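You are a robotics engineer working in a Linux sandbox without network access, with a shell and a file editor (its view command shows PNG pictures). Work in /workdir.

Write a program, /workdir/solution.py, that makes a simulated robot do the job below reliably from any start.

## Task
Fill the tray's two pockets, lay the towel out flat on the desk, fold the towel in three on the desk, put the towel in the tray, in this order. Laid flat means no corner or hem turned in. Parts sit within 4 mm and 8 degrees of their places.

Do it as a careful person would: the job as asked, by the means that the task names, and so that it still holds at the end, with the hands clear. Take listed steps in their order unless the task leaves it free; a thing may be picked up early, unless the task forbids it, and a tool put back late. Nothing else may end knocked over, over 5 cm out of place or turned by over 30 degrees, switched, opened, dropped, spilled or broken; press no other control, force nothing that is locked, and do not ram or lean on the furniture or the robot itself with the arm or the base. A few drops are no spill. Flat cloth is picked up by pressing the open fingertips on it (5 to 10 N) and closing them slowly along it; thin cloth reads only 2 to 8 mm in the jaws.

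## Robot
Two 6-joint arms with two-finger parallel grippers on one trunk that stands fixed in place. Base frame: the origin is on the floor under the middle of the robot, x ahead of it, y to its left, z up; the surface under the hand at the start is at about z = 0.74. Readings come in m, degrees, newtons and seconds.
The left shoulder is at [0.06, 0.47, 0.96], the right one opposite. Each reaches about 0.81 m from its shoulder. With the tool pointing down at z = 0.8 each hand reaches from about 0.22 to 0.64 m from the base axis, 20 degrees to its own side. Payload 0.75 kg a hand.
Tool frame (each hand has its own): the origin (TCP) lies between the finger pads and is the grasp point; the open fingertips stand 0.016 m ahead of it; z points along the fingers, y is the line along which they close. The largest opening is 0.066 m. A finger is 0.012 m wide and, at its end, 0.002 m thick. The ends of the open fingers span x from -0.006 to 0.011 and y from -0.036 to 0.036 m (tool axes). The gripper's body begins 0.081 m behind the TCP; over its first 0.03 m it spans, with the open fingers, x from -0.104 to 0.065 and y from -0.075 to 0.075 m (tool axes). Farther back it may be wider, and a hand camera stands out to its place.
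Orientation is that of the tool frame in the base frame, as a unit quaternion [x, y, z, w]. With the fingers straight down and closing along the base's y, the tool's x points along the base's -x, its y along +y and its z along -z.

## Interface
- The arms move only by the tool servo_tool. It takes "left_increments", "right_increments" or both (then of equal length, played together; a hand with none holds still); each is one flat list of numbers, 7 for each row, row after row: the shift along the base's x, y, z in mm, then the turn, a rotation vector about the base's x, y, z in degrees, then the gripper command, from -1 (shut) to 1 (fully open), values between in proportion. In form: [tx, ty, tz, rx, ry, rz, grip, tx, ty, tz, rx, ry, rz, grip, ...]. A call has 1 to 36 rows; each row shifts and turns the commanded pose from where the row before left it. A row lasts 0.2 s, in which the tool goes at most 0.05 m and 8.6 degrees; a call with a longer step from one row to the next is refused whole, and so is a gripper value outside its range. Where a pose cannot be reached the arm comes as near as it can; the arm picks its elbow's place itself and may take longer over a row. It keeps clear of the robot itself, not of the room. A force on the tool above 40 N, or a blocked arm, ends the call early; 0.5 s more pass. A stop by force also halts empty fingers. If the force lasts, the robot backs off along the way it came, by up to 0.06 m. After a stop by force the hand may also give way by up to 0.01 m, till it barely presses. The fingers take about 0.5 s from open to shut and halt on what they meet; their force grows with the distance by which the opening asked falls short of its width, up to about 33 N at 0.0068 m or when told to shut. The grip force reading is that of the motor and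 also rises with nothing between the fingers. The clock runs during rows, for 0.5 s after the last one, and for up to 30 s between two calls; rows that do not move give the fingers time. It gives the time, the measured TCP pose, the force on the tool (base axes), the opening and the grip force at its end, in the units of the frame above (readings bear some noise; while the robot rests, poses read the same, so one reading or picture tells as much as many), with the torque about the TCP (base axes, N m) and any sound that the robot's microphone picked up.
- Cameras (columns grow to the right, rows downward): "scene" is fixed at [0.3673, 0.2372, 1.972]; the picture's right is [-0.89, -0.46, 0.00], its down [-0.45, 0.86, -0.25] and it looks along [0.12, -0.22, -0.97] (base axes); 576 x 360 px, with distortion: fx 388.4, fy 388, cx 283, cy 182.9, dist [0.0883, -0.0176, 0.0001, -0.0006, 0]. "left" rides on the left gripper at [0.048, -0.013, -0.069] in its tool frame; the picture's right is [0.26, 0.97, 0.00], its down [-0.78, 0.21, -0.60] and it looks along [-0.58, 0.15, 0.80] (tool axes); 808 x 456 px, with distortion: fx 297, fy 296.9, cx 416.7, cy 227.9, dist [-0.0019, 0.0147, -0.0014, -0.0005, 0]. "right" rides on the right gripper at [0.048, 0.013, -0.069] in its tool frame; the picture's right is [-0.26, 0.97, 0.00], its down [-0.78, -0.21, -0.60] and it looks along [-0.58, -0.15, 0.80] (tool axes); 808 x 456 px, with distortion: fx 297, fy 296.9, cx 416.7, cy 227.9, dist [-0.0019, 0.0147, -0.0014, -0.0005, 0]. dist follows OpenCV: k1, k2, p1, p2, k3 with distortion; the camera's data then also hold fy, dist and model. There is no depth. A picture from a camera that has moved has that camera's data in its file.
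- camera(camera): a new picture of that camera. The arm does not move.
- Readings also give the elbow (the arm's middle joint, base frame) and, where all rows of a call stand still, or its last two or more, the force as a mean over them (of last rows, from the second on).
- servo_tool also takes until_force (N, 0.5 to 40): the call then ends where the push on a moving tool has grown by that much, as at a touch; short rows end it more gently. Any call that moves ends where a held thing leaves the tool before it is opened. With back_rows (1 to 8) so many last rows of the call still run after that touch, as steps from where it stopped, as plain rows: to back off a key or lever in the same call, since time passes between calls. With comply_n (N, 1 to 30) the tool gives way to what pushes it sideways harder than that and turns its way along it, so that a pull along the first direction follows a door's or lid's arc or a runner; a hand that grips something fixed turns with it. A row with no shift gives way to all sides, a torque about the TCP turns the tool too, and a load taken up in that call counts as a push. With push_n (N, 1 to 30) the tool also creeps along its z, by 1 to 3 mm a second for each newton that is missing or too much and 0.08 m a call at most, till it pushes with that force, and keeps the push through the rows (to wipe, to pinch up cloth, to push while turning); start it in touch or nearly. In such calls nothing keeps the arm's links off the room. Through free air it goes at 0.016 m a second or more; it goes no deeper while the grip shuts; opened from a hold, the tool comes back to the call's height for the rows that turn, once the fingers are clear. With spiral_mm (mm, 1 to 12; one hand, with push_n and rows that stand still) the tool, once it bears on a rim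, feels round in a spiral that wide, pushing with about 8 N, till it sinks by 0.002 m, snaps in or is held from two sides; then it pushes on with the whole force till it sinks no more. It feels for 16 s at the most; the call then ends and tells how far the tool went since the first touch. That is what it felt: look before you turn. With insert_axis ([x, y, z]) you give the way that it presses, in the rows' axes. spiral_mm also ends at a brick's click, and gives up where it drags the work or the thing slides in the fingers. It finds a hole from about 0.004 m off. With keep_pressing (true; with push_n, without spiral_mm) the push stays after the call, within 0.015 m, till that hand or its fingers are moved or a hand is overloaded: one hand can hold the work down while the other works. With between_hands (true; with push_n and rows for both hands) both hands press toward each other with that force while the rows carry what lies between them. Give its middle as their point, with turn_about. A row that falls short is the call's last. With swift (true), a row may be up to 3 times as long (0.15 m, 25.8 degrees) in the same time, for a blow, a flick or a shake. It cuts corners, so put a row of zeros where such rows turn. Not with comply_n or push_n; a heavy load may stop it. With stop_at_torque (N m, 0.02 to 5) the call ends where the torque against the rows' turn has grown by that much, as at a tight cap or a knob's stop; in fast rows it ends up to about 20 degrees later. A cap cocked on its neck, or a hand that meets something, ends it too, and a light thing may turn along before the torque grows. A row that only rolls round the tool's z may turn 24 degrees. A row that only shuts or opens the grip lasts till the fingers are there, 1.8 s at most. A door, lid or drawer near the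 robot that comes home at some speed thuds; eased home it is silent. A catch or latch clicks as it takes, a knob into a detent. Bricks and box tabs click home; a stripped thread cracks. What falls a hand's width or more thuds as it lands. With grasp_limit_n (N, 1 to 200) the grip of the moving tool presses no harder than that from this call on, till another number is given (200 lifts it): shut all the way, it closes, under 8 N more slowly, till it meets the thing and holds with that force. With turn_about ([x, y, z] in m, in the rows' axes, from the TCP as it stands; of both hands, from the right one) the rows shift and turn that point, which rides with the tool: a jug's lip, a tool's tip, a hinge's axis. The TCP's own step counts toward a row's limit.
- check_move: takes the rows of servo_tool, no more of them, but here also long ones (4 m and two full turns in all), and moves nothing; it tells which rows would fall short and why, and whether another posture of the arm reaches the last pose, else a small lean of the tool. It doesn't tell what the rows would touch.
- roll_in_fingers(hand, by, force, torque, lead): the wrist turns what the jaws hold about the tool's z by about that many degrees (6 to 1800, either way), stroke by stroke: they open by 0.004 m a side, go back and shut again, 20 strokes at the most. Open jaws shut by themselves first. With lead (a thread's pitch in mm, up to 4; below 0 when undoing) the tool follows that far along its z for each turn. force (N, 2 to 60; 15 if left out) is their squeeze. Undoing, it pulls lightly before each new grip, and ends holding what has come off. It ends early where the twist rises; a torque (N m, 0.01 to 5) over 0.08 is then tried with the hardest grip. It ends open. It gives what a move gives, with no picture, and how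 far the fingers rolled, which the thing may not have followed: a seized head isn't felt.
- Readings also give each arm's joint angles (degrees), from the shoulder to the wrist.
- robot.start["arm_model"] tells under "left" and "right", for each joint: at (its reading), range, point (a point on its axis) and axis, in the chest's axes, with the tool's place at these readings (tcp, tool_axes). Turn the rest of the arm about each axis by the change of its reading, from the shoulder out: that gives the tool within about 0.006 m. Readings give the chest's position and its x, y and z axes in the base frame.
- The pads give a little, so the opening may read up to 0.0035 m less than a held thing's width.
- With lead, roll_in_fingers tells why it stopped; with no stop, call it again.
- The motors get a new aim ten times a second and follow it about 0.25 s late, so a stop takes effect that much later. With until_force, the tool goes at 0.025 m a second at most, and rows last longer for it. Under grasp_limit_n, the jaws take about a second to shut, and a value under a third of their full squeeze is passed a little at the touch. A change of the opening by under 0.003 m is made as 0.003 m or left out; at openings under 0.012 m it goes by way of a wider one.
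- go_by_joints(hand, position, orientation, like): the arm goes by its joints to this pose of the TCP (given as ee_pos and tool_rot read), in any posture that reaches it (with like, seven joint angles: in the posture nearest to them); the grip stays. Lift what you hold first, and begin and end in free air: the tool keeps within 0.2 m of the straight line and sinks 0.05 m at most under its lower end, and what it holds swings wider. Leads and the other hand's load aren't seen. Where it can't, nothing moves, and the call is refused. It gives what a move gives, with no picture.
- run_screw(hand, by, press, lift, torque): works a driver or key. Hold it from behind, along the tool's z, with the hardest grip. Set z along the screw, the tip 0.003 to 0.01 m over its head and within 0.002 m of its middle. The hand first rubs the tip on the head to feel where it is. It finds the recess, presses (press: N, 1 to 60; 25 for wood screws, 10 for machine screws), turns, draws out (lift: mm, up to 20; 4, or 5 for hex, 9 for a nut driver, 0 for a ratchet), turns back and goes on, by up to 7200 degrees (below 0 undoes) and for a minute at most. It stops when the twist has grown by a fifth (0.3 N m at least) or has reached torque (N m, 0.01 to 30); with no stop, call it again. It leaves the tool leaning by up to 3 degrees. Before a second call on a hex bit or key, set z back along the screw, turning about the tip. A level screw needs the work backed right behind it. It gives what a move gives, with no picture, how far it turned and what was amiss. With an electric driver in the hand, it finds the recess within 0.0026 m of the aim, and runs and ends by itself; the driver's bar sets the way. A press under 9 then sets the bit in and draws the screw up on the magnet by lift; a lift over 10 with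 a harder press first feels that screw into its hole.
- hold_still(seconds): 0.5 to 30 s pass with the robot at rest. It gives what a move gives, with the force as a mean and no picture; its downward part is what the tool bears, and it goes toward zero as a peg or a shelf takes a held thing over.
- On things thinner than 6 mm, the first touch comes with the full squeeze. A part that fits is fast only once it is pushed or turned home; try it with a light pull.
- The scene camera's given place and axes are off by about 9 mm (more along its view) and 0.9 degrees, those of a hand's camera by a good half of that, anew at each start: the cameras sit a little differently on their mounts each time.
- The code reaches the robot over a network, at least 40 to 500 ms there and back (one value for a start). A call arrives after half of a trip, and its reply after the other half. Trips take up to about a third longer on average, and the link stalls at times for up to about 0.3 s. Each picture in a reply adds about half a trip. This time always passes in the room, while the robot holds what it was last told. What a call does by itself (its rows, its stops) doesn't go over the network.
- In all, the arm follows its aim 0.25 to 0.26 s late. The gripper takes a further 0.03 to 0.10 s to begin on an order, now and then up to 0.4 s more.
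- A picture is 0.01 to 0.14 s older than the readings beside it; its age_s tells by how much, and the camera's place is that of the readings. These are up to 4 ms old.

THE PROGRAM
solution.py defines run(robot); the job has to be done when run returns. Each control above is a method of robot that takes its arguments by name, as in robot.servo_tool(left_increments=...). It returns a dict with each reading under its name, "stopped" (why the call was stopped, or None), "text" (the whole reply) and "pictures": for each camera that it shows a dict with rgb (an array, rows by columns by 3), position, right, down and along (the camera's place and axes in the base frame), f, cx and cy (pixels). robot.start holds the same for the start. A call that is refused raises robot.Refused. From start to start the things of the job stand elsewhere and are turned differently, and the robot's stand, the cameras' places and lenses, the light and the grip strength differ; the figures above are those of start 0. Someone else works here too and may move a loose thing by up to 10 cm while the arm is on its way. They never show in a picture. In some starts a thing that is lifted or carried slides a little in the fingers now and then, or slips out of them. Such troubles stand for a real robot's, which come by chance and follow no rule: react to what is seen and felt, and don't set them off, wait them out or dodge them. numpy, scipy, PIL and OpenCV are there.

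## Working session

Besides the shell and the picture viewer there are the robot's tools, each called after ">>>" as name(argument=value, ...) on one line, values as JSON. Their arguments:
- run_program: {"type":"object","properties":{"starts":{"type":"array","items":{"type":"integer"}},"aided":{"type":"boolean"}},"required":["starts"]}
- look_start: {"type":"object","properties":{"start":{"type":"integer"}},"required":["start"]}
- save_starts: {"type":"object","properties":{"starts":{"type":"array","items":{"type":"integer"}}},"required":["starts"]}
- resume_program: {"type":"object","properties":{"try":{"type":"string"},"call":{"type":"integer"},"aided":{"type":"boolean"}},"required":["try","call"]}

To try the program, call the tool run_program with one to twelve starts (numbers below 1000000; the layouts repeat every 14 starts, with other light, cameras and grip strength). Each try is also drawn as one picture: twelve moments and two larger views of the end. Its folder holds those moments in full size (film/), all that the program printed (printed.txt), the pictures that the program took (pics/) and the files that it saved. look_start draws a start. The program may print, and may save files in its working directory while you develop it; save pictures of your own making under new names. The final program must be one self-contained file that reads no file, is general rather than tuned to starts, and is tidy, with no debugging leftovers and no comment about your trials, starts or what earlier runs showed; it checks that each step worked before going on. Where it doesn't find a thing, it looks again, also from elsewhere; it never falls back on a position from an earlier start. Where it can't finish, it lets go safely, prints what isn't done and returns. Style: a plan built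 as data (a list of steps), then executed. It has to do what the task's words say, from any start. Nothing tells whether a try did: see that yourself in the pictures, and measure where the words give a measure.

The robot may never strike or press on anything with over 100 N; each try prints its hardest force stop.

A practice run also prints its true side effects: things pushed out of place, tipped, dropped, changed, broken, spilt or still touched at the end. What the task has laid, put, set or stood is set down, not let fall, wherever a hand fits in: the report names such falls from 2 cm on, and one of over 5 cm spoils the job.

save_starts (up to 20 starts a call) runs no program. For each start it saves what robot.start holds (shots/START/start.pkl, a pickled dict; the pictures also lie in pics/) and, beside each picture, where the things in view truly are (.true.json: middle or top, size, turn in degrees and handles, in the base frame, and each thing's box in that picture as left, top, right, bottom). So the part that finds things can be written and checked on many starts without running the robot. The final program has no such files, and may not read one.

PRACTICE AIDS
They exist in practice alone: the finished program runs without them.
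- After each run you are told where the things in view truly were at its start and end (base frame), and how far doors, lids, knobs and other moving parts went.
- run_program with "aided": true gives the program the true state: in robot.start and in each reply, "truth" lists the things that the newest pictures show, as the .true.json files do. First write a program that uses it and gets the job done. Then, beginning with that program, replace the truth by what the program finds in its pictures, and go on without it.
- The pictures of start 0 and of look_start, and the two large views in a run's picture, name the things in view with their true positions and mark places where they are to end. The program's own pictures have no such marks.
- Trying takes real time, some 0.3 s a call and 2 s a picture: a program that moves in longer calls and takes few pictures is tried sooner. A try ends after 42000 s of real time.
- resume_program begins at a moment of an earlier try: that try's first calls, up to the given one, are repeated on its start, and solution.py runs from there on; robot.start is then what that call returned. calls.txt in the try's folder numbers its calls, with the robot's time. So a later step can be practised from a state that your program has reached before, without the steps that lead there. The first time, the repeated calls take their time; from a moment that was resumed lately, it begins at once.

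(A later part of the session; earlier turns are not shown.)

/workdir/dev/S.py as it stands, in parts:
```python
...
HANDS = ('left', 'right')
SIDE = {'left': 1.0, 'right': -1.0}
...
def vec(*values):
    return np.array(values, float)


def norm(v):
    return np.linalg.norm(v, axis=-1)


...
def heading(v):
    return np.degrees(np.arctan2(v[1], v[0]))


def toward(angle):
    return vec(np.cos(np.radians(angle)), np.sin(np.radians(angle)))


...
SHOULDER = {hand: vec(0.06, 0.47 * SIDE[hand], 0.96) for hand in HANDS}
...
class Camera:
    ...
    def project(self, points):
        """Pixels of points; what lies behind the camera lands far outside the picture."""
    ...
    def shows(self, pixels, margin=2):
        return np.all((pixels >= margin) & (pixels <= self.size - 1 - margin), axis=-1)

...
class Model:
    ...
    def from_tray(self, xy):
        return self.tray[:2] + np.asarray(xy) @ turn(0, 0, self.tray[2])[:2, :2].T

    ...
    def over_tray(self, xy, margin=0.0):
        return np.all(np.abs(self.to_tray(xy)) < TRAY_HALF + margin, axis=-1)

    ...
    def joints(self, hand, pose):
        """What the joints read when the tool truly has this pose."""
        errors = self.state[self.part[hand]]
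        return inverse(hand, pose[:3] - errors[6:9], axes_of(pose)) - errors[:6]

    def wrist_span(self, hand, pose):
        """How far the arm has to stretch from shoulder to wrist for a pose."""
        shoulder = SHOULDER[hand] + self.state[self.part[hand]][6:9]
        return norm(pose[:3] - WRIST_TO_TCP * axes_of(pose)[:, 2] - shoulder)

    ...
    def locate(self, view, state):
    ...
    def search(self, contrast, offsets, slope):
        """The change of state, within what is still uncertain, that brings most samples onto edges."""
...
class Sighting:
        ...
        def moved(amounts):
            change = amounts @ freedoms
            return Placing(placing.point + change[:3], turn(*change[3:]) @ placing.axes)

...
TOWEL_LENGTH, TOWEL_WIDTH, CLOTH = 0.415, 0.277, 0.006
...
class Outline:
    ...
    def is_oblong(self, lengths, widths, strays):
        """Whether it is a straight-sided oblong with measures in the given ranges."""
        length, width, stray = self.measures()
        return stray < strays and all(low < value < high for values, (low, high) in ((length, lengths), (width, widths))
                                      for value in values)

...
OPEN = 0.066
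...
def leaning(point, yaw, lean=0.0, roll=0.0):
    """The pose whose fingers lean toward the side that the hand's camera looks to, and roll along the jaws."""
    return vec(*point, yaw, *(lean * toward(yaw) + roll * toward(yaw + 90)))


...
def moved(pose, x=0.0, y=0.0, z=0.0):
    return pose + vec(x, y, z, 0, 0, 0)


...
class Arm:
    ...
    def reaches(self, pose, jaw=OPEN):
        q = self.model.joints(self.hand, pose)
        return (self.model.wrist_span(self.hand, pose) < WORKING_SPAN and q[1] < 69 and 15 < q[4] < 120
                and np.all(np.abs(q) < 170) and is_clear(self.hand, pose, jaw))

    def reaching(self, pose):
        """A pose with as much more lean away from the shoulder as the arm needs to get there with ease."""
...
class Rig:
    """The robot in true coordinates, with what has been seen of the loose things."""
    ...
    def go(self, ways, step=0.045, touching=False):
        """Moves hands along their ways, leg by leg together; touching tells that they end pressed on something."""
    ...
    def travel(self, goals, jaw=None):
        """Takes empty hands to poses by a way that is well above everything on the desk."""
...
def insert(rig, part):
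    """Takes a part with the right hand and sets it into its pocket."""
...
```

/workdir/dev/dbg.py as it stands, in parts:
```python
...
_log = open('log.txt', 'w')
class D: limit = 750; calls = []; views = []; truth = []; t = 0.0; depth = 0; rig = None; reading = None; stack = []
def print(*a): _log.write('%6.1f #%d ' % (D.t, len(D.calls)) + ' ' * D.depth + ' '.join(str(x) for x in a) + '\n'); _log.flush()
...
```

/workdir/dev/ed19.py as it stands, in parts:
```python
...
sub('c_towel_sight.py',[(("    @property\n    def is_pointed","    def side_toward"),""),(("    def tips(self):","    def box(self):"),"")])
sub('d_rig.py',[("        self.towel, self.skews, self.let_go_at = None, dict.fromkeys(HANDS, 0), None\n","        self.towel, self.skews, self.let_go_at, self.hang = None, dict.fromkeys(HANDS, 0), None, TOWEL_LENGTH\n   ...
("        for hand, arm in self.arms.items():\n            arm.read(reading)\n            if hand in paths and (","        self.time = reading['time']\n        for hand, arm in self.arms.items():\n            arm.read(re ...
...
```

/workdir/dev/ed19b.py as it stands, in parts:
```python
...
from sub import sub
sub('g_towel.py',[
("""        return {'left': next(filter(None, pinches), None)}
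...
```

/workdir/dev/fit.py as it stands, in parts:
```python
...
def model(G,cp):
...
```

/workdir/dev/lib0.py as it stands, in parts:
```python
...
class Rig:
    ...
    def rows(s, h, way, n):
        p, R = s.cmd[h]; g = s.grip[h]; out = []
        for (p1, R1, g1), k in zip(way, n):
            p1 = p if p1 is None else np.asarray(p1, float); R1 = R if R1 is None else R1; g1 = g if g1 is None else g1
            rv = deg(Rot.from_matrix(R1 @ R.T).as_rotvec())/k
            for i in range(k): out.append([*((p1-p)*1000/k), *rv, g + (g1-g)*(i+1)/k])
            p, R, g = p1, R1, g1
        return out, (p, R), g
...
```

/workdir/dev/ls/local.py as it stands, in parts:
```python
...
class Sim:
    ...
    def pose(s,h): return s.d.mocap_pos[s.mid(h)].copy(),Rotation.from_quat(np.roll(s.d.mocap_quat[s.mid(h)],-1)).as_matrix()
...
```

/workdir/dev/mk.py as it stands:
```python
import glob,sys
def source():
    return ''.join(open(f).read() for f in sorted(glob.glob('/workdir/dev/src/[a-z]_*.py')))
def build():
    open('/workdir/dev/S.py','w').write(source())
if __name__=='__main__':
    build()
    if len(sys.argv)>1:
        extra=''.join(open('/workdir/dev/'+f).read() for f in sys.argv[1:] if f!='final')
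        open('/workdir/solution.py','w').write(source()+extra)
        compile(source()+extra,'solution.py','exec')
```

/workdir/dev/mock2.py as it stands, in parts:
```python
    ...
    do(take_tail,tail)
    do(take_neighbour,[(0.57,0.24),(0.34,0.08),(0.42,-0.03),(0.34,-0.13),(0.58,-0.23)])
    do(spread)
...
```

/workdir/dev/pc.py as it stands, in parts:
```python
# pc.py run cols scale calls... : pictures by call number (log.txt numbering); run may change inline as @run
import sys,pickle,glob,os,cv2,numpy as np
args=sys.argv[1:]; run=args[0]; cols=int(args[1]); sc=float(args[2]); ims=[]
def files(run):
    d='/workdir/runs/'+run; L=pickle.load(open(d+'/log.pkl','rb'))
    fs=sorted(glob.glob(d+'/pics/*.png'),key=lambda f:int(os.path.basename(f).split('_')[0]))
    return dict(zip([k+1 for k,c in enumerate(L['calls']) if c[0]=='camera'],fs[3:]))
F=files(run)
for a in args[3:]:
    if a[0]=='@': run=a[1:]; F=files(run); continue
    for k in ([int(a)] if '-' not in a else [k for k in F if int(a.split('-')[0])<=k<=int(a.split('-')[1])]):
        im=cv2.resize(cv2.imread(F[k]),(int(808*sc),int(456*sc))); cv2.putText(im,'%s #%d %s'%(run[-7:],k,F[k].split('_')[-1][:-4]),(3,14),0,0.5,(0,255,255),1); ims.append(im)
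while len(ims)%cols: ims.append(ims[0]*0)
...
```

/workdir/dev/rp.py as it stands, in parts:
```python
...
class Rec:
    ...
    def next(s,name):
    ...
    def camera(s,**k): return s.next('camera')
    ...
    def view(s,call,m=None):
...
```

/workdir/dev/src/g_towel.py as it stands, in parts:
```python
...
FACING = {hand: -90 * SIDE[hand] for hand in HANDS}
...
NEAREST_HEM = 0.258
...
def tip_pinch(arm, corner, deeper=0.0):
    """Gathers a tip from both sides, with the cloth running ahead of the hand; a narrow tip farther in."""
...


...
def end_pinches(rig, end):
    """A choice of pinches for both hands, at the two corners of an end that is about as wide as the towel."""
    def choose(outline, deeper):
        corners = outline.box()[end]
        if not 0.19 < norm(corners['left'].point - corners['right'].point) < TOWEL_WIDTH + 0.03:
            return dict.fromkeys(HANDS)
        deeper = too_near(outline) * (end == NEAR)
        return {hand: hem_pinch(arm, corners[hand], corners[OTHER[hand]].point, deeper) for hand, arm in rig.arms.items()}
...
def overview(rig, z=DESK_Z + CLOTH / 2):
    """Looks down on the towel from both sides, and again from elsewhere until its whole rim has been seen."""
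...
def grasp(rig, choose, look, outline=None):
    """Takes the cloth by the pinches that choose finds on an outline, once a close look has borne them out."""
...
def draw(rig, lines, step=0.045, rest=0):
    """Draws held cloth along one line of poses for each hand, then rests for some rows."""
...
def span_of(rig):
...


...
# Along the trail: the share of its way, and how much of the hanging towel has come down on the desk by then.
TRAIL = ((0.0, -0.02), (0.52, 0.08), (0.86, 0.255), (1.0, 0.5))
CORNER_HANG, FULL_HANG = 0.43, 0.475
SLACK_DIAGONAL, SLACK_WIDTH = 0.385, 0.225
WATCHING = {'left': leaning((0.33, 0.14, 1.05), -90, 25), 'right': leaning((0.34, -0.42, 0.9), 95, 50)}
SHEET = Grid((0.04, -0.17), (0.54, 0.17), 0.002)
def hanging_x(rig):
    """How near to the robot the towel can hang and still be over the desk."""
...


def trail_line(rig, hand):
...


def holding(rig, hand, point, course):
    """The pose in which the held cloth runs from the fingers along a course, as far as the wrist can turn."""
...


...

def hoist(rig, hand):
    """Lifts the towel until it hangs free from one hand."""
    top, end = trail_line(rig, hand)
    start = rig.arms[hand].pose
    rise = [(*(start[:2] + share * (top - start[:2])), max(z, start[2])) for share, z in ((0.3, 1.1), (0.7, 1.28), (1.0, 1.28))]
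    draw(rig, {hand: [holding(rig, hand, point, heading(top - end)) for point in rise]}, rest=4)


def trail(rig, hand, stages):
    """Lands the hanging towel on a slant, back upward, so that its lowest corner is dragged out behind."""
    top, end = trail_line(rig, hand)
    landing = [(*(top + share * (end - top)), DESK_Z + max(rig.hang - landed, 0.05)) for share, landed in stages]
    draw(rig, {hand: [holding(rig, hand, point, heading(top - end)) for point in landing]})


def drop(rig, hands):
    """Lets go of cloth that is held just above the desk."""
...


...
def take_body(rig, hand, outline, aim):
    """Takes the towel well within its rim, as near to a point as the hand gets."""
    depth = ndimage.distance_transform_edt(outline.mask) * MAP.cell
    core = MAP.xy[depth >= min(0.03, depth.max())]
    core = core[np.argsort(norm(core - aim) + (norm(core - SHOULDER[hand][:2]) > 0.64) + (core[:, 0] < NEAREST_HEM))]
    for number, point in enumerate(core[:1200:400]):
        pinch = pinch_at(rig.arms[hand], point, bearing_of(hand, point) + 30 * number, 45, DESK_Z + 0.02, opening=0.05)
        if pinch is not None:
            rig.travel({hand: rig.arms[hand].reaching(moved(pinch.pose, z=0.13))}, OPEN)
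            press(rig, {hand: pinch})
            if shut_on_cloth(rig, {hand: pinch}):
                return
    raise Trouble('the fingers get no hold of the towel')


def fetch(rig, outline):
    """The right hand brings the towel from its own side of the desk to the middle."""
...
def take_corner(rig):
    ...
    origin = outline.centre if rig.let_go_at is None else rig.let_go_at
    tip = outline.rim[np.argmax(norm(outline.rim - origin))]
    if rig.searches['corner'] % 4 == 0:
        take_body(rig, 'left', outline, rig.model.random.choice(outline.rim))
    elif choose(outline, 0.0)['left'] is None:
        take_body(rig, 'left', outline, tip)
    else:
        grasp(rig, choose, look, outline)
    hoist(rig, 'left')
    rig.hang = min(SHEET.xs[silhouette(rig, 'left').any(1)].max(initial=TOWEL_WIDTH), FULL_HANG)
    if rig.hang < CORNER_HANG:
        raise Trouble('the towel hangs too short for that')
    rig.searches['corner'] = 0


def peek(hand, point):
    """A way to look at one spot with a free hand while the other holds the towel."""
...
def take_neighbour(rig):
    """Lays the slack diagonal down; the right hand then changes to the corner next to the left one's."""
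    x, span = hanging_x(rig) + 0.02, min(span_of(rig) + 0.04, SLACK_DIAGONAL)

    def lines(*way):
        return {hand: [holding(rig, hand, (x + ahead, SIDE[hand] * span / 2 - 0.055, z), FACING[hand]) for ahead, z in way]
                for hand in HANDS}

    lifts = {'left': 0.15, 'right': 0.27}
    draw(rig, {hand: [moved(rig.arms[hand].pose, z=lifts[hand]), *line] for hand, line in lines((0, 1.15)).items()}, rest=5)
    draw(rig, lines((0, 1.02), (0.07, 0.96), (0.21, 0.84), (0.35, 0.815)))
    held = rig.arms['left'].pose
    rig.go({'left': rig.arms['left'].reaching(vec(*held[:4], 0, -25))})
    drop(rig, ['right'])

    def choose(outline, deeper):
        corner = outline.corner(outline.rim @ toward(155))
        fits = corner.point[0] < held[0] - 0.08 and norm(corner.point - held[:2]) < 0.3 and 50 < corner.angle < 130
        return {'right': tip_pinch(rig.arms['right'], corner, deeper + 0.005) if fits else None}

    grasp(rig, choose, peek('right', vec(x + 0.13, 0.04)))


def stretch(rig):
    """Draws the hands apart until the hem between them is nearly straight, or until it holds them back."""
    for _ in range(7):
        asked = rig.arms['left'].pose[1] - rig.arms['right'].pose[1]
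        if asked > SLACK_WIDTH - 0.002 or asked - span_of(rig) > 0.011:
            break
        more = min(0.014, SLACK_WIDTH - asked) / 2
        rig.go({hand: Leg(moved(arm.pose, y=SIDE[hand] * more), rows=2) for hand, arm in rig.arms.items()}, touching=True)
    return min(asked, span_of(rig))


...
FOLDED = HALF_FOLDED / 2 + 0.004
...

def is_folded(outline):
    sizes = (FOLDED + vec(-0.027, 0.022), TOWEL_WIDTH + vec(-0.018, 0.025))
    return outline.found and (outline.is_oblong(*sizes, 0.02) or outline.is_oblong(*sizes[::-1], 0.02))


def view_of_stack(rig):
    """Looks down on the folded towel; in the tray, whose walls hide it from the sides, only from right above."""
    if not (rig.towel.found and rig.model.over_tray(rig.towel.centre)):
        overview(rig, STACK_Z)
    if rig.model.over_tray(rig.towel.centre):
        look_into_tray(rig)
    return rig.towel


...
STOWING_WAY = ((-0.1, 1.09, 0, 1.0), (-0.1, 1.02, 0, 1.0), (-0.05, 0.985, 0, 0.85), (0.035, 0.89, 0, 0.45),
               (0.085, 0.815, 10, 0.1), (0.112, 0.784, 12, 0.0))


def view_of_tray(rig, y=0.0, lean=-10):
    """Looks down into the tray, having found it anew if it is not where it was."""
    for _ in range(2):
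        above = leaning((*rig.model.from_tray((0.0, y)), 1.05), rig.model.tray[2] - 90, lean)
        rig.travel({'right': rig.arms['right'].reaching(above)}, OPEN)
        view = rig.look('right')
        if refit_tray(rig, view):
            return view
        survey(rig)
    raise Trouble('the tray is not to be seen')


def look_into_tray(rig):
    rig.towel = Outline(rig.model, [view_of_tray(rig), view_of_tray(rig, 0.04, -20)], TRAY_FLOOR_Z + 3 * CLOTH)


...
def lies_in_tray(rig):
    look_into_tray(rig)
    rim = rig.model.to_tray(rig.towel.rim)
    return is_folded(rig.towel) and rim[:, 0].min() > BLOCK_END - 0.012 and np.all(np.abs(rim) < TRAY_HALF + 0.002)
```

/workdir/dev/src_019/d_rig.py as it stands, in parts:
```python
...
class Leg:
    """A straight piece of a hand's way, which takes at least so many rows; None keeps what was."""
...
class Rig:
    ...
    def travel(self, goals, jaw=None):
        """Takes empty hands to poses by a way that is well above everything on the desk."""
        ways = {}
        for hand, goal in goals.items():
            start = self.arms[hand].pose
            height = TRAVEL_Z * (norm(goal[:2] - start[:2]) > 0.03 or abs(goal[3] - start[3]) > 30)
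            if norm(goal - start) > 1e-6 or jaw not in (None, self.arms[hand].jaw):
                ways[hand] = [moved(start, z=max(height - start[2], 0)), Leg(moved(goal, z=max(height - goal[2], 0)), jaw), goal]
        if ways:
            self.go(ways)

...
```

View /workdir/dev/v.png

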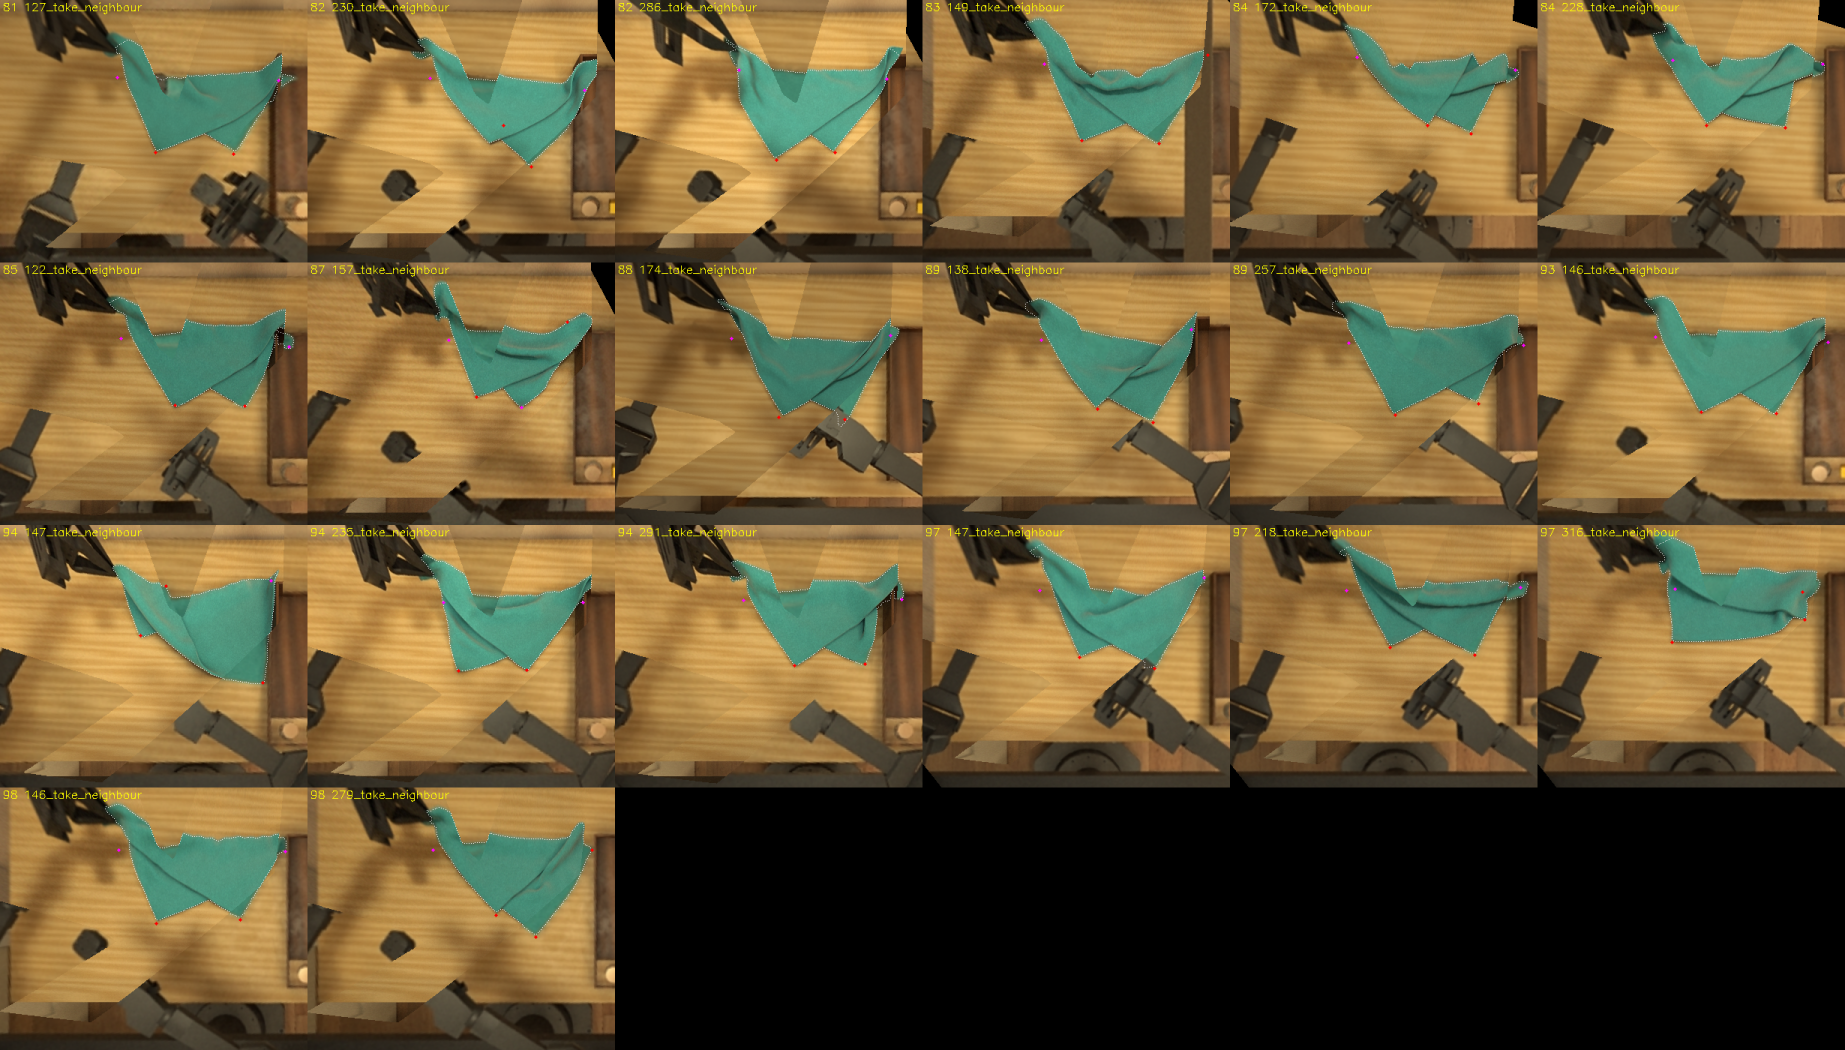

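```bash
cd /workdir && cat > /tmp/ed2.py <<'EOF'
import sys; sys.path.insert(0,'dev'); from sub import sub
sub('g_towel.py',[
("TRAIL = ((0.0, -0.02), (0.52, 0.08), (0.86, 0.255), (1.0, 0.5))","TRAIL = ((0.0, -0.04), (0.52, 0.06), (0.86, 0.235), (1.0, 0.5))"),
("CORNER_HANG, FULL_HANG = 0.43, 0.475","CORNER_HANG, FULL_HANG = 0.395, 0.455"),
("leaning((0.34, -0.42, 0.9), 95, 50)","leaning((0.3, -0.42, 0.92), 92, 70)"),
(('def hoist(','def trail('),'''def hoist(rig, hand):
    """Lifts the towel until it hangs free from one hand, which turns on the way while the arm is still bent."""
    top, end = trail_line(rig, hand)
    if rig.arms[hand].pose[2] < 1.1:
        draw(rig, {hand: [holding(rig, hand, (0.38, 0.17 * SIDE[hand], 1.1), heading(top - end))]})
    way = ((*(top + vec(0.03, 0.1 * SIDE[hand])), 1.28), (*top, 1.28))
    draw(rig, {hand: [holding(rig, hand, point, heading(top - end)) for point in way]}, rest=5)


'''),
('''    core = core[np.argsort(norm(core - aim) + (norm(core - SHOULDER[hand][:2]) > 0.64) + (core[:, 0] < NEAREST_HEM))]
''','''    strain = np.maximum(norm(core - SHOULDER[hand][:2]) - 0.62, 0) + np.maximum(NEAREST_HEM - core[:, 0], 0)
    core = core[np.argsort(norm(core - aim) + 20 * strain)]
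'''),
(('''    def choose(outline, deeper):
        corner = outline.corner(outline.rim @ (tip - origin))''',"    hoist(rig, 'left')\n    rig.hang"),
'''    def pinch_of(corner, deeper=0.0):
        return next(filter(None, (tip_pinch(rig.arms['left'], corner, deeper + more) for more in (0, 0.012, 0.024))), None)

    def choose(outline, deeper):
        corner = outline.corner(norm(outline.rim - origin) - (norm(outline.rim - tip.point) > 0.04))
        return {'left': pinch_of(corner, deeper)}

    def look(rig):
        overview(rig)
        rig.travel({'right': WATCHING['right']}, OPEN)
        return rig.towel

    rig.searches['corner'] += 1
    outline = look(rig)
    is_far = outline.centre[1] < 0 and norm(outline.rim - SHOULDER['left'][:2]).min() > 0.6
    if is_far or rig.model.over_tray(outline.centre, 0.03):
        fetch(rig, outline)
        outline = look(rig)
    origin = outline.centre if rig.let_go_at is None else rig.let_go_at
    tip = next(filter(pinch_of, outline.tips(norm(outline.rim - origin), 0.04)[:3]), None)
    if tip is None or rig.searches['corner'] % 4 == 0:
        take_body(rig, 'left', outline, rig.model.random.choice(outline.rim))
    else:
        grasp(rig, choose, look, outline)
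'''),
(('    x, span = hanging_x(rig) + 0.02, min(span_of','def stretch('),'''    x, span = hanging_x(rig) - 0.005, min(span_of(rig) + 0.04, SLACK_DIAGONAL)

    def lines(*way):
        return {hand: [holding(rig, hand, (x, SIDE[hand] * span / 2 - 0.055, z), FACING[hand]) for x, z in way] for hand in HANDS}

    def choose(outline, deeper):
        tips = [tip for tip in outline.tips(outline.rim @ toward(165), 0.02)
                if tip.point[0] < held[0] - 0.08 and tip.inward[0] > 0 and norm(tip.point - held[:2]) < 0.27]
        nearest = min(tips, key=lambda tip: norm(tip.point - held[:2]), default=None)
        return {'right': nearest and tip_pinch(rig.arms['right'], nearest, deeper + 0.005)}

    lifts = {'left': 0.15, 'right': 0.27}
    draw(rig, {hand: [moved(rig.arms[hand].pose, z=lifts[hand]), *line] for hand, line in lines((x, 1.15)).items()}, rest=5)
    draw(rig, lines((x, 1.02), (x + 0.06, 0.96), (x + 0.19, 0.84), (0.565, 0.815)))
    held = rig.arms['left'].pose
    rig.go({'left': rig.arms['left'].reaching(vec(*held[:4], 0, -25))})
    drop(rig, ['right'])
    grasp(rig, choose, peek('right', vec(held[0] - 0.2, 0.04)))


'''),
('''def view_of_tray(rig, y=0.0, lean=-10):''','''def view_of_tray(rig, place=(0.0, 0.0), lean=-10):'''),
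("rig.model.from_tray((0.0, y))","rig.model.from_tray(place)"),
("view_of_tray(rig, 0.04, -20)","view_of_tray(rig, (0.09, 0.04), -20)"),
])
EOF
python3 /tmp/ed2.py && grep -h -E "pressed|shut " runs/019_start*/log.txt | python3 -c "
import sys,re,numpy as np
cur=[];rows=[]
for l in sys.stdin:
    if 'pressed' in l:
        m=re.search(r'pressed (\w+) \[(.*?)\] deeper ([-\d.]+) miss \[(.*?)\] F \[(.*?)\]',l); p=list(map(float,m[2].split())); cur.append((m[1],p,float(m[3]),float(m[4].split()[2]),float(m[5].split(',')[2])))
    else:
        ok='True' in l; w=dict(re.findall(r'(left|right) w ([-\d.]+)',l))
        if len(cur)==2:
            for h,p,d,ms,F in cur: rows.append((p[0],F,d,ms,float(w[h]),ok))
        cur=[]
rows.sort()
for r in rows: print('%.3f F%.0f d%.1f m%.1f w%.1f %s'%(*r[:5],'' if r[5] else 'FAIL'),end=' | ')
"
```

```text
0.272 F16 d0.0 m2.6 w5.6  | 0.275 F15 d0.0 m1.5 w6.2  | 0.276 F16 d0.0 m2.7 w5.6  | 0.278 F17 d0.0 m3.1 w5.4  | 0.281 F22 d0.0 m3.0 w4.2  | 0.282 F17 d0.0 m1.8 w4.2  | 0.282 F18 d0.0 m3.1 w6.0  | 0.283 F14 d0.0 m3.0 w5.6  | 0.283 F19 d0.0 m1.7 w2.8  | 0.283 F24 d0.0 m2.9 w4.0  | 0.285 F22 d0.0 m2.7 w3.8  | 0.285 F27 d0.0 m3.2 w30.0 FAIL | 0.286 F14 d0.0 m2.9 w4.0  | 0.287 F13 d0.0 m2.8 w5.6  | 0.288 F12 d1.0 m2.0 w5.6  | 0.288 F13 d0.0 m2.4 w4.4  | 0.288 F15 d1.5 m2.6 w4.0  | 0.289 F12 d0.0 m2.5 w4.0  | 0.289 F20 d0.0 m2.7 w5.7  | 0.291 F18 d0.0 m1.8 w2.8  | 0.291 F20 d0.0 m2.8 w30.3 FAIL | 0.292 F13 d0.0 m1.7 w4.2  | 0.293 F15 d0.0 m3.6 w4.0  | 0.294 F18 d1.5 m3.7 w4.2  | 0.304 F12 d0.0 m2.6 w3.9  | 0.308 F22 d0.0 m3.1 w6.0  | 0.312 F12 d0.0 m3.4 w4.2  | 0.312 F19 d0.0 m3.0 w4.5  | 0.313 F18 d0.0 m2.7 w5.7  | 0.325 F13 d0.6 m3.9 w5.4  | 0.326 F16 d0.0 m1.7 w3.9  | 0.327 F18 d0.0 m2.4 w3.9  | 0.332 F14 d1.2 m2.3 w4.0  | 0.334 F17 d0.0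 m2.8 w4.2  | 0.345 F12 d0.0 m1.5 w7.4  | 0.348 F11 d0.0 m1.9 w6.0  | 0.350 F16 d0.0 m3.3 w4.8  | 0.352 F12 d1.1 m3.6 w4.8  | 0.352 F12 d1.8 m2.5 w3.8  | 0.357 F12 d1.4 m3.9 w4.4  | 0.358 F12 d1.4 m3.6 w6.6  | 0.359 F12 d1.7 m4.0 w6.0  | 0.364 F16 d0.0 m2.3 w5.6  | 0.365 F12 d0.0 m1.9 w4.2  | 0.369 F13 d0.0 m2.9 w3.9  | 0.372 F14 d0.0 m2.3 w4.8  | 0.373 F12 d0.0 m2.5 w3.8  | 0.376 F12 d0.0 m2.2 w4.2  | 0.376 F13 d0.0 m3.9 w5.7  | 0.380 F13 d0.0 m2.1 w5.8  | 0.380 F18 d0.0 m1.8 w5.5  | 0.384 F18 d0.0 m2.2 w4.7  | 0.408 F12 d0.0 m2.4 w4.0  | 0.430 F15 d0.0 m2.3 w5.3  | 0.466 F13 d3.8 m5.9 w4.3  | 0.481 F12 d2.9 m5.4 w5.9  | 0.528 F12 d3.2 m5.4 w5.9  | 0.531 F7 d4.0 m5.5 w3.6  | 0.531 F12 d2.4 m5.5 w5.2  | 0.531 F14 d2.6 m4.7 w5.9  | 0.532 F12 d3.3 m4.9 w4.0  | 0.532 F13 d3.4 m5.4 w4.8  | 0.533 F11 d4.0 m7.2 w3.9  | 0.533 F13 d4.0 m7.0 w2.7  | 0.535 F12 d4.0 m5.4 w29.7 FAIL | 0.536 F8 d3.8 m6.3 w3.9  | 0.536 F12 d4.0 m4.9 w30.1 FAIL | 0.536 F12 d4.0 m7.0 w4.8  | 0.536 F12 d0.6 m3.4 w8.1  | 0.536 F13 d2.1 m4.3 w4.7  | 0.537 F12 d4.0 m6.0 w3.8  | 0.538 F12 d4.0 m6.4 w7.6  | 0.540 F9 d3.4 m5.4 w30.4 FAIL | 0.542 F8 d4.0 m5.1 w30.4 FAIL | 0.545 F11 d4.0 m5.1 w5.3  | 0.546 F8 d4.0 m5.8 w4.2  | 0.546 F9 d3.6 m6.0 w2.8  | 0.554 F11 d4.0 m7.2 w5.0  | 0.555 F10 d3.7 m7.5 w5.5  | 0.558 F7 d4.0 m5.2 w4.2  | 
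```

```bash
cd /workdir && cat > dev/t51.py <<'EOF'
from rp import *
R=Rec('019_start82'); m,v=R.view(108)
rig=Rig.__new__(Rig); rig.model=m
class A(Arm):
    def __init__(s,h,m): s.hand=h; s.model=m
arm=A('right',m)
for pose in (leaning((0.34,-0.42,0.9),95,50),leaning((0.3,-0.42,0.92),92,70),leaning((0.3,-0.42,0.92),92,62),leaning((0.3,-0.44,0.92),92,62)):
    q=m.joints('right',pose); print(pose,q.round(),arm.reaches(pose),round(m.wrist_span('right',pose),3))
    v.joints=q; m.locate(v,m.state)
    print('cam',v.camera.place)
    for z in np.arange(1.28,0.78,-0.04):
        row=''
        for x in np.arange(0.12,0.46,0.02):
            p=v.camera.project(vec(x,-0.13,z))
            row+=('.' if not v.hidden[int(p[1]),int(p[0])] else '#') if v.camera.shows(p) else ' '
        print('%.2f |%s|'%(z,row))
EOF
cd dev && python3 t51.py | pr -4 -t -w 200 -l 15
```

```text
[ 0.34	-0.42	0.9   95.    -4.358 49.81 ] [ -20 [ 0.3	  -0.42	  0.92	92.    -2.443 69.957] [ -30 [ 0.3   -0.42   0.92  92.	 -2.164 61.962] [ -28 [ 0.3   -0.44   0.92  92.	   -2.164 61.962] [ -32
cam [ 0.335 -0.517  0.911]			  cam [ 0.29  -0.514  0.897]			    cam [ 0.29	-0.517	0.911]			      cam [ 0.29  -0.537  0.911]
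1.28 |		       |			  1.28 |.................|			    1.28 |.................|			      1.28 |.................|
1.24 |		       |			  1.24 |#................|			    1.24 |#................|			      1.24 |.................|
1.20 |##	       |			  1.20 |#................|			    1.20 |#................|			      1.20 |#................|
1.16 |##.............  |			  1.16 |##...............|			    1.16 |##...............|			      1.16 |#................|
1.12 |###..............|			  1.12 |###..............|			    1.12 |##...............|			      1.12 |##...............|
1.08 |###..............|			  1.08 |###..............|			    1.08 |###..............|			      1.08 |###..............|
1.04 |####.............|			  1.04 |####.............|			    1.04 |###..............|			      1.04 |###..............|
1.00 |####.............|			  1.00 |####.............|			    1.00 |####.............|			      1.00 |####.............|
0.96 |#####............|			  0.96 |#####...........#|			    0.96 |#####............|			      0.96 |####.............|
0.92 |#####............|			  0.92 |.................|			    0.92 |#####...........#|			      0.92 |#####...........#|
0.88 |######...........|			  0.88 |.................|			    0.88 |.................|			      0.88 |.................|
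0.84 |######...........|			  0.84 |.................|			    0.84 |.................|			      0.84 |.................|
0.80 |.....#...........|			  0.80 |.................|			    0.80 |.................|			      0.80 |.................|
```

```bash
cd /workdir && python3 dev/pc.py 019_start82 2 0.8 108 129 @019_start87 119 140
```

```text
(no output)
```

View /workdir/dev/v.png

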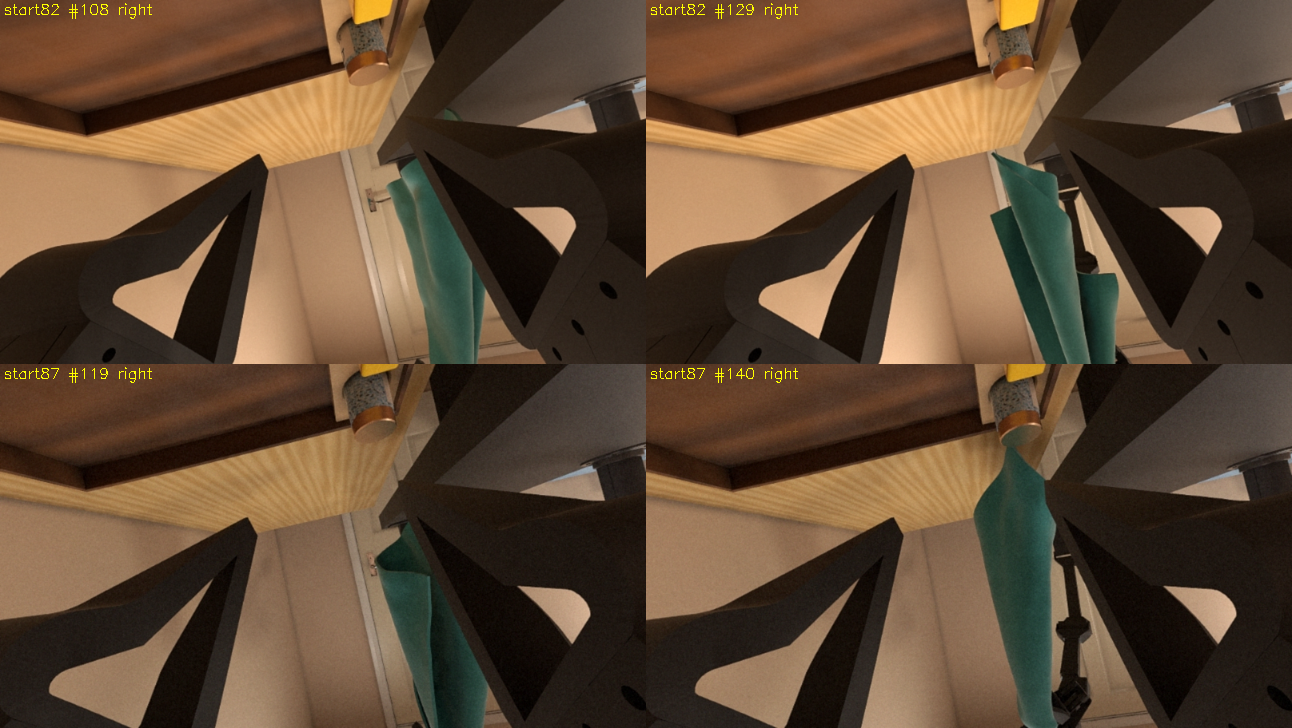

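```bash
cd /workdir && cat > /tmp/ed3.py <<'EOF'
import sys; sys.path.insert(0,'dev'); from sub import sub
sub('g_towel.py',[
(('def is_folded(','def view_of_stack'),'''def is_folded(outline, slack=0.0):
    sizes = (FOLDED + vec(-0.027, 0.022 + slack), TOWEL_WIDTH + vec(-0.018 - slack, 0.025 + slack))
    return outline.found and any(outline.is_oblong(*order, 0.02 + slack) for order in (sizes, sizes[::-1]))


'''),
("return is_folded(rig.towel) and rim[:, 0].min()","return is_folded(rig.towel, 0.01) and rim[:, 0].min()"),
("(0.085, 0.815, 10, 0.1), (0.112, 0.784, 12, 0.0))","(0.082, 0.815, 10, 0.1), (0.108, 0.784, 12, 0.0))"),
])
sub('d_rig.py',[
('''            start = self.arms[hand].pose
            height''','''            start, reaching = self.arms[hand].pose, self.arms[hand].reaching
            height'''),
("ways[hand] = [moved(start, z=max(height - start[2], 0)), Leg(moved(goal, z=max(height - goal[2], 0)), jaw), goal]",
 "above = [reaching(moved(pose, z=height - pose[2])) if pose[2] < height else pose for pose in (start, goal)]\n                ways[hand] = [above[0], Leg(above[1], jaw), goal]"),
])
EOF
python3 /tmp/ed3.py && grep -h "lies_in_tray" runs/019_start*/log.txt | cut -c1-250; sed -i 's/\[(0.57,0.24),(0.34,0.08),(0.42,-0.03),(0.34,-0.13),(0.58,-0.23)\]/[(0.57,0.17),(0.36,0.06),(0.42,-0.03),(0.36,-0.13),(0.56,-0.23)]/' dev/mock2.py; python3 dev/mk.py dbg.py && python3 dev/mock2.py 0 2 4 2>&1 | cut -c1-200
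```

```text
 396.3 #196  < lies_in_tray  = True rim [-0.098 -0.068] [0.193 0.094] TRUE [[-0.085, -0.068], [0.185, -0.063], [0.18, 0.087], [-0.097, 0.08]] [0.6s]
    if not lies_in_tray(rig):
  File "solution.py", line 1958, in lies_in_tray
 473.6 #232  < lies_in_tray  = True rim [-0.13  -0.056] [0.165 0.093] TRUE [[0.149, -0.056], [0.163, 0.084], [-0.104, 0.091], [-0.127, -0.03]] [0.5s]
 572.6 #298  < lies_in_tray  = True rim [-0.118 -0.081] [0.168 0.077] TRUE [[-0.113, -0.079], [0.162, -0.071], [0.161, 0.071], [-0.108, 0.063]] [0.6s]
 458.7 #253  < lies_in_tray  = True rim [-0.102 -0.087] [0.194 0.087] TRUE [[0.176, -0.073], [0.184, 0.069], [-0.084, 0.082], [-0.101, -0.062]] [0.5s]
 488.7 #255  < lies_in_tray  = False rim [-0.109 -0.064] [0.191 0.088] TRUE [[-0.111, -0.048], [0.163, -0.064], [0.175, 0.084], [-0.097, 0.082]] [0.6s]
 435.7 #242  < lies_in_tray  = True rim [-0.097 -0.092] [0.197 0.091] TRUE [[-0.079, -0.091], [0.191, -0.054], [0.174, 0.088], [-0.096, 0.064]] [0.6s]
 663.6 #351  < lies_in_tray  = False rim [-0.093 -0.1  ] [0.195 0.083] TRUE [[-0.094, -0.074], [0.183, -0.07], [0.189, 0.069], [-0.084, 0.078]] [0.7s]
 432.2 #216  < lies_in_tray  = True rim [-0.091 -0.072] [0.195 0.085] TRUE [[-0.092, -0.065], [0.182, -0.066], [0.191, 0.074], [-0.083, 0.08]] [0.4s]
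 681.7 #361  < lies_in_tray  = True rim [-0.114 -0.072] [0.186 0.09 ] TRUE [[0.161, -0.072], [0.181, 0.069], [-0.088, 0.088], [-0.113, -0.039]] [0.7s]
g ok 25 s, cpu 1.3
g ok 15 s, cpu 0.8
g ok 24 s, cpu 1.0
g ok 14 s, cpu 0.1
 call 35 flatten/lay_toward/draw left {'limit': array([ 26.,  39.,  49.,  44.,  18., -97.])}
 call 35 flatten/lay_toward/draw right {'limit': array([ 26.,  39.,  49.,  44.,  18., -97.])}
g ok 25 s, cpu 2.1
g ok 18 s, cpu 1.4
g ok 14 s, cpu 0.8
g TROUBLE the folds are askew
g ok 42 s, cpu 1.1
g TROUBLE the towel hangs too short for that
g ok 18 s, cpu 0.1
g TROUBLE the towel hangs too short for that
g ok 18 s, cpu 0.1
g TROUBLE the towel hangs too short for that
g ok 18 s, cpu 0.1
g TROUBLE the towel hangs too short for that
g ok 18 s, cpu 0.1
g ok 25 s, cpu 1.5
g ok 35 s, cpu 0.9
g ok 16 s, cpu 0.7
g ok 23 s, cpu 0.8
g ok 14 s, cpu 0.1
 call 36 flatten/lay_toward/draw left {'limit': array([ 26.,  39.,  48.,  44.,  18., -97.])}
 call 36 flatten/lay_toward/draw right {'limit': array([ 26.,  39.,  48.,  44.,  18., -97.])}
g ok 25 s, cpu 1.5
g ok 18 s, cpu 1.3
g ok 14 s, cpu 0.7
g TROUBLE the folds are askew
g ok 44 s, cpu 0.9
g TROUBLE the towel hangs too short for that
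g ok 18 s, cpu 0.0
g TROUBLE the towel hangs too short for that
g ok 18 s, cpu 0.1
g TROUBLE the towel hangs too short for that
g ok 18 s, cpu 0.1
g TROUBLE the towel hangs too short for that
g ok 18 s, cpu 0.1
g ok 26 s, cpu 1.6
g ok 24 s, cpu 0.9
g ok 16 s, cpu 0.7
g ok 23 s, cpu 0.7
g ok 14 s, cpu 0.1
 call 35 flatten/lay_toward/draw left {'limit': array([ 26.,  39.,  49.,  44.,  18., -97.])}
 call 35 flatten/lay_toward/draw right {'limit': array([ 26.,  39.,  49.,  44.,  18., -97.])}
g ok 25 s, cpu 1.8
g ok 18 s, cpu 1.7
g ok 14 s, cpu 0.8
g TROUBLE the folds are askew
g ok 44 s, cpu 1.2
g TROUBLE the towel hangs too short for that
g ok 18 s, cpu 0.1
g TROUBLE the towel hangs too short for that
g ok 18 s, cpu 0.1
g TROUBLE the towel hangs too short for that
g ok 18 s, cpu 0.1
g TROUBLE the towel hangs too short for that
g ok 18 s, cpu 0.1
g ok 26 s, cpu 2.3
```

```bash
cd /workdir && sed -i 's/class D: limit = 750/class D: limit = 900/' dev/dbg.py && python3 dev/mk.py dbg.py x4.py && cp -r dev/src dev/src_020
```

```text
(no output)
```

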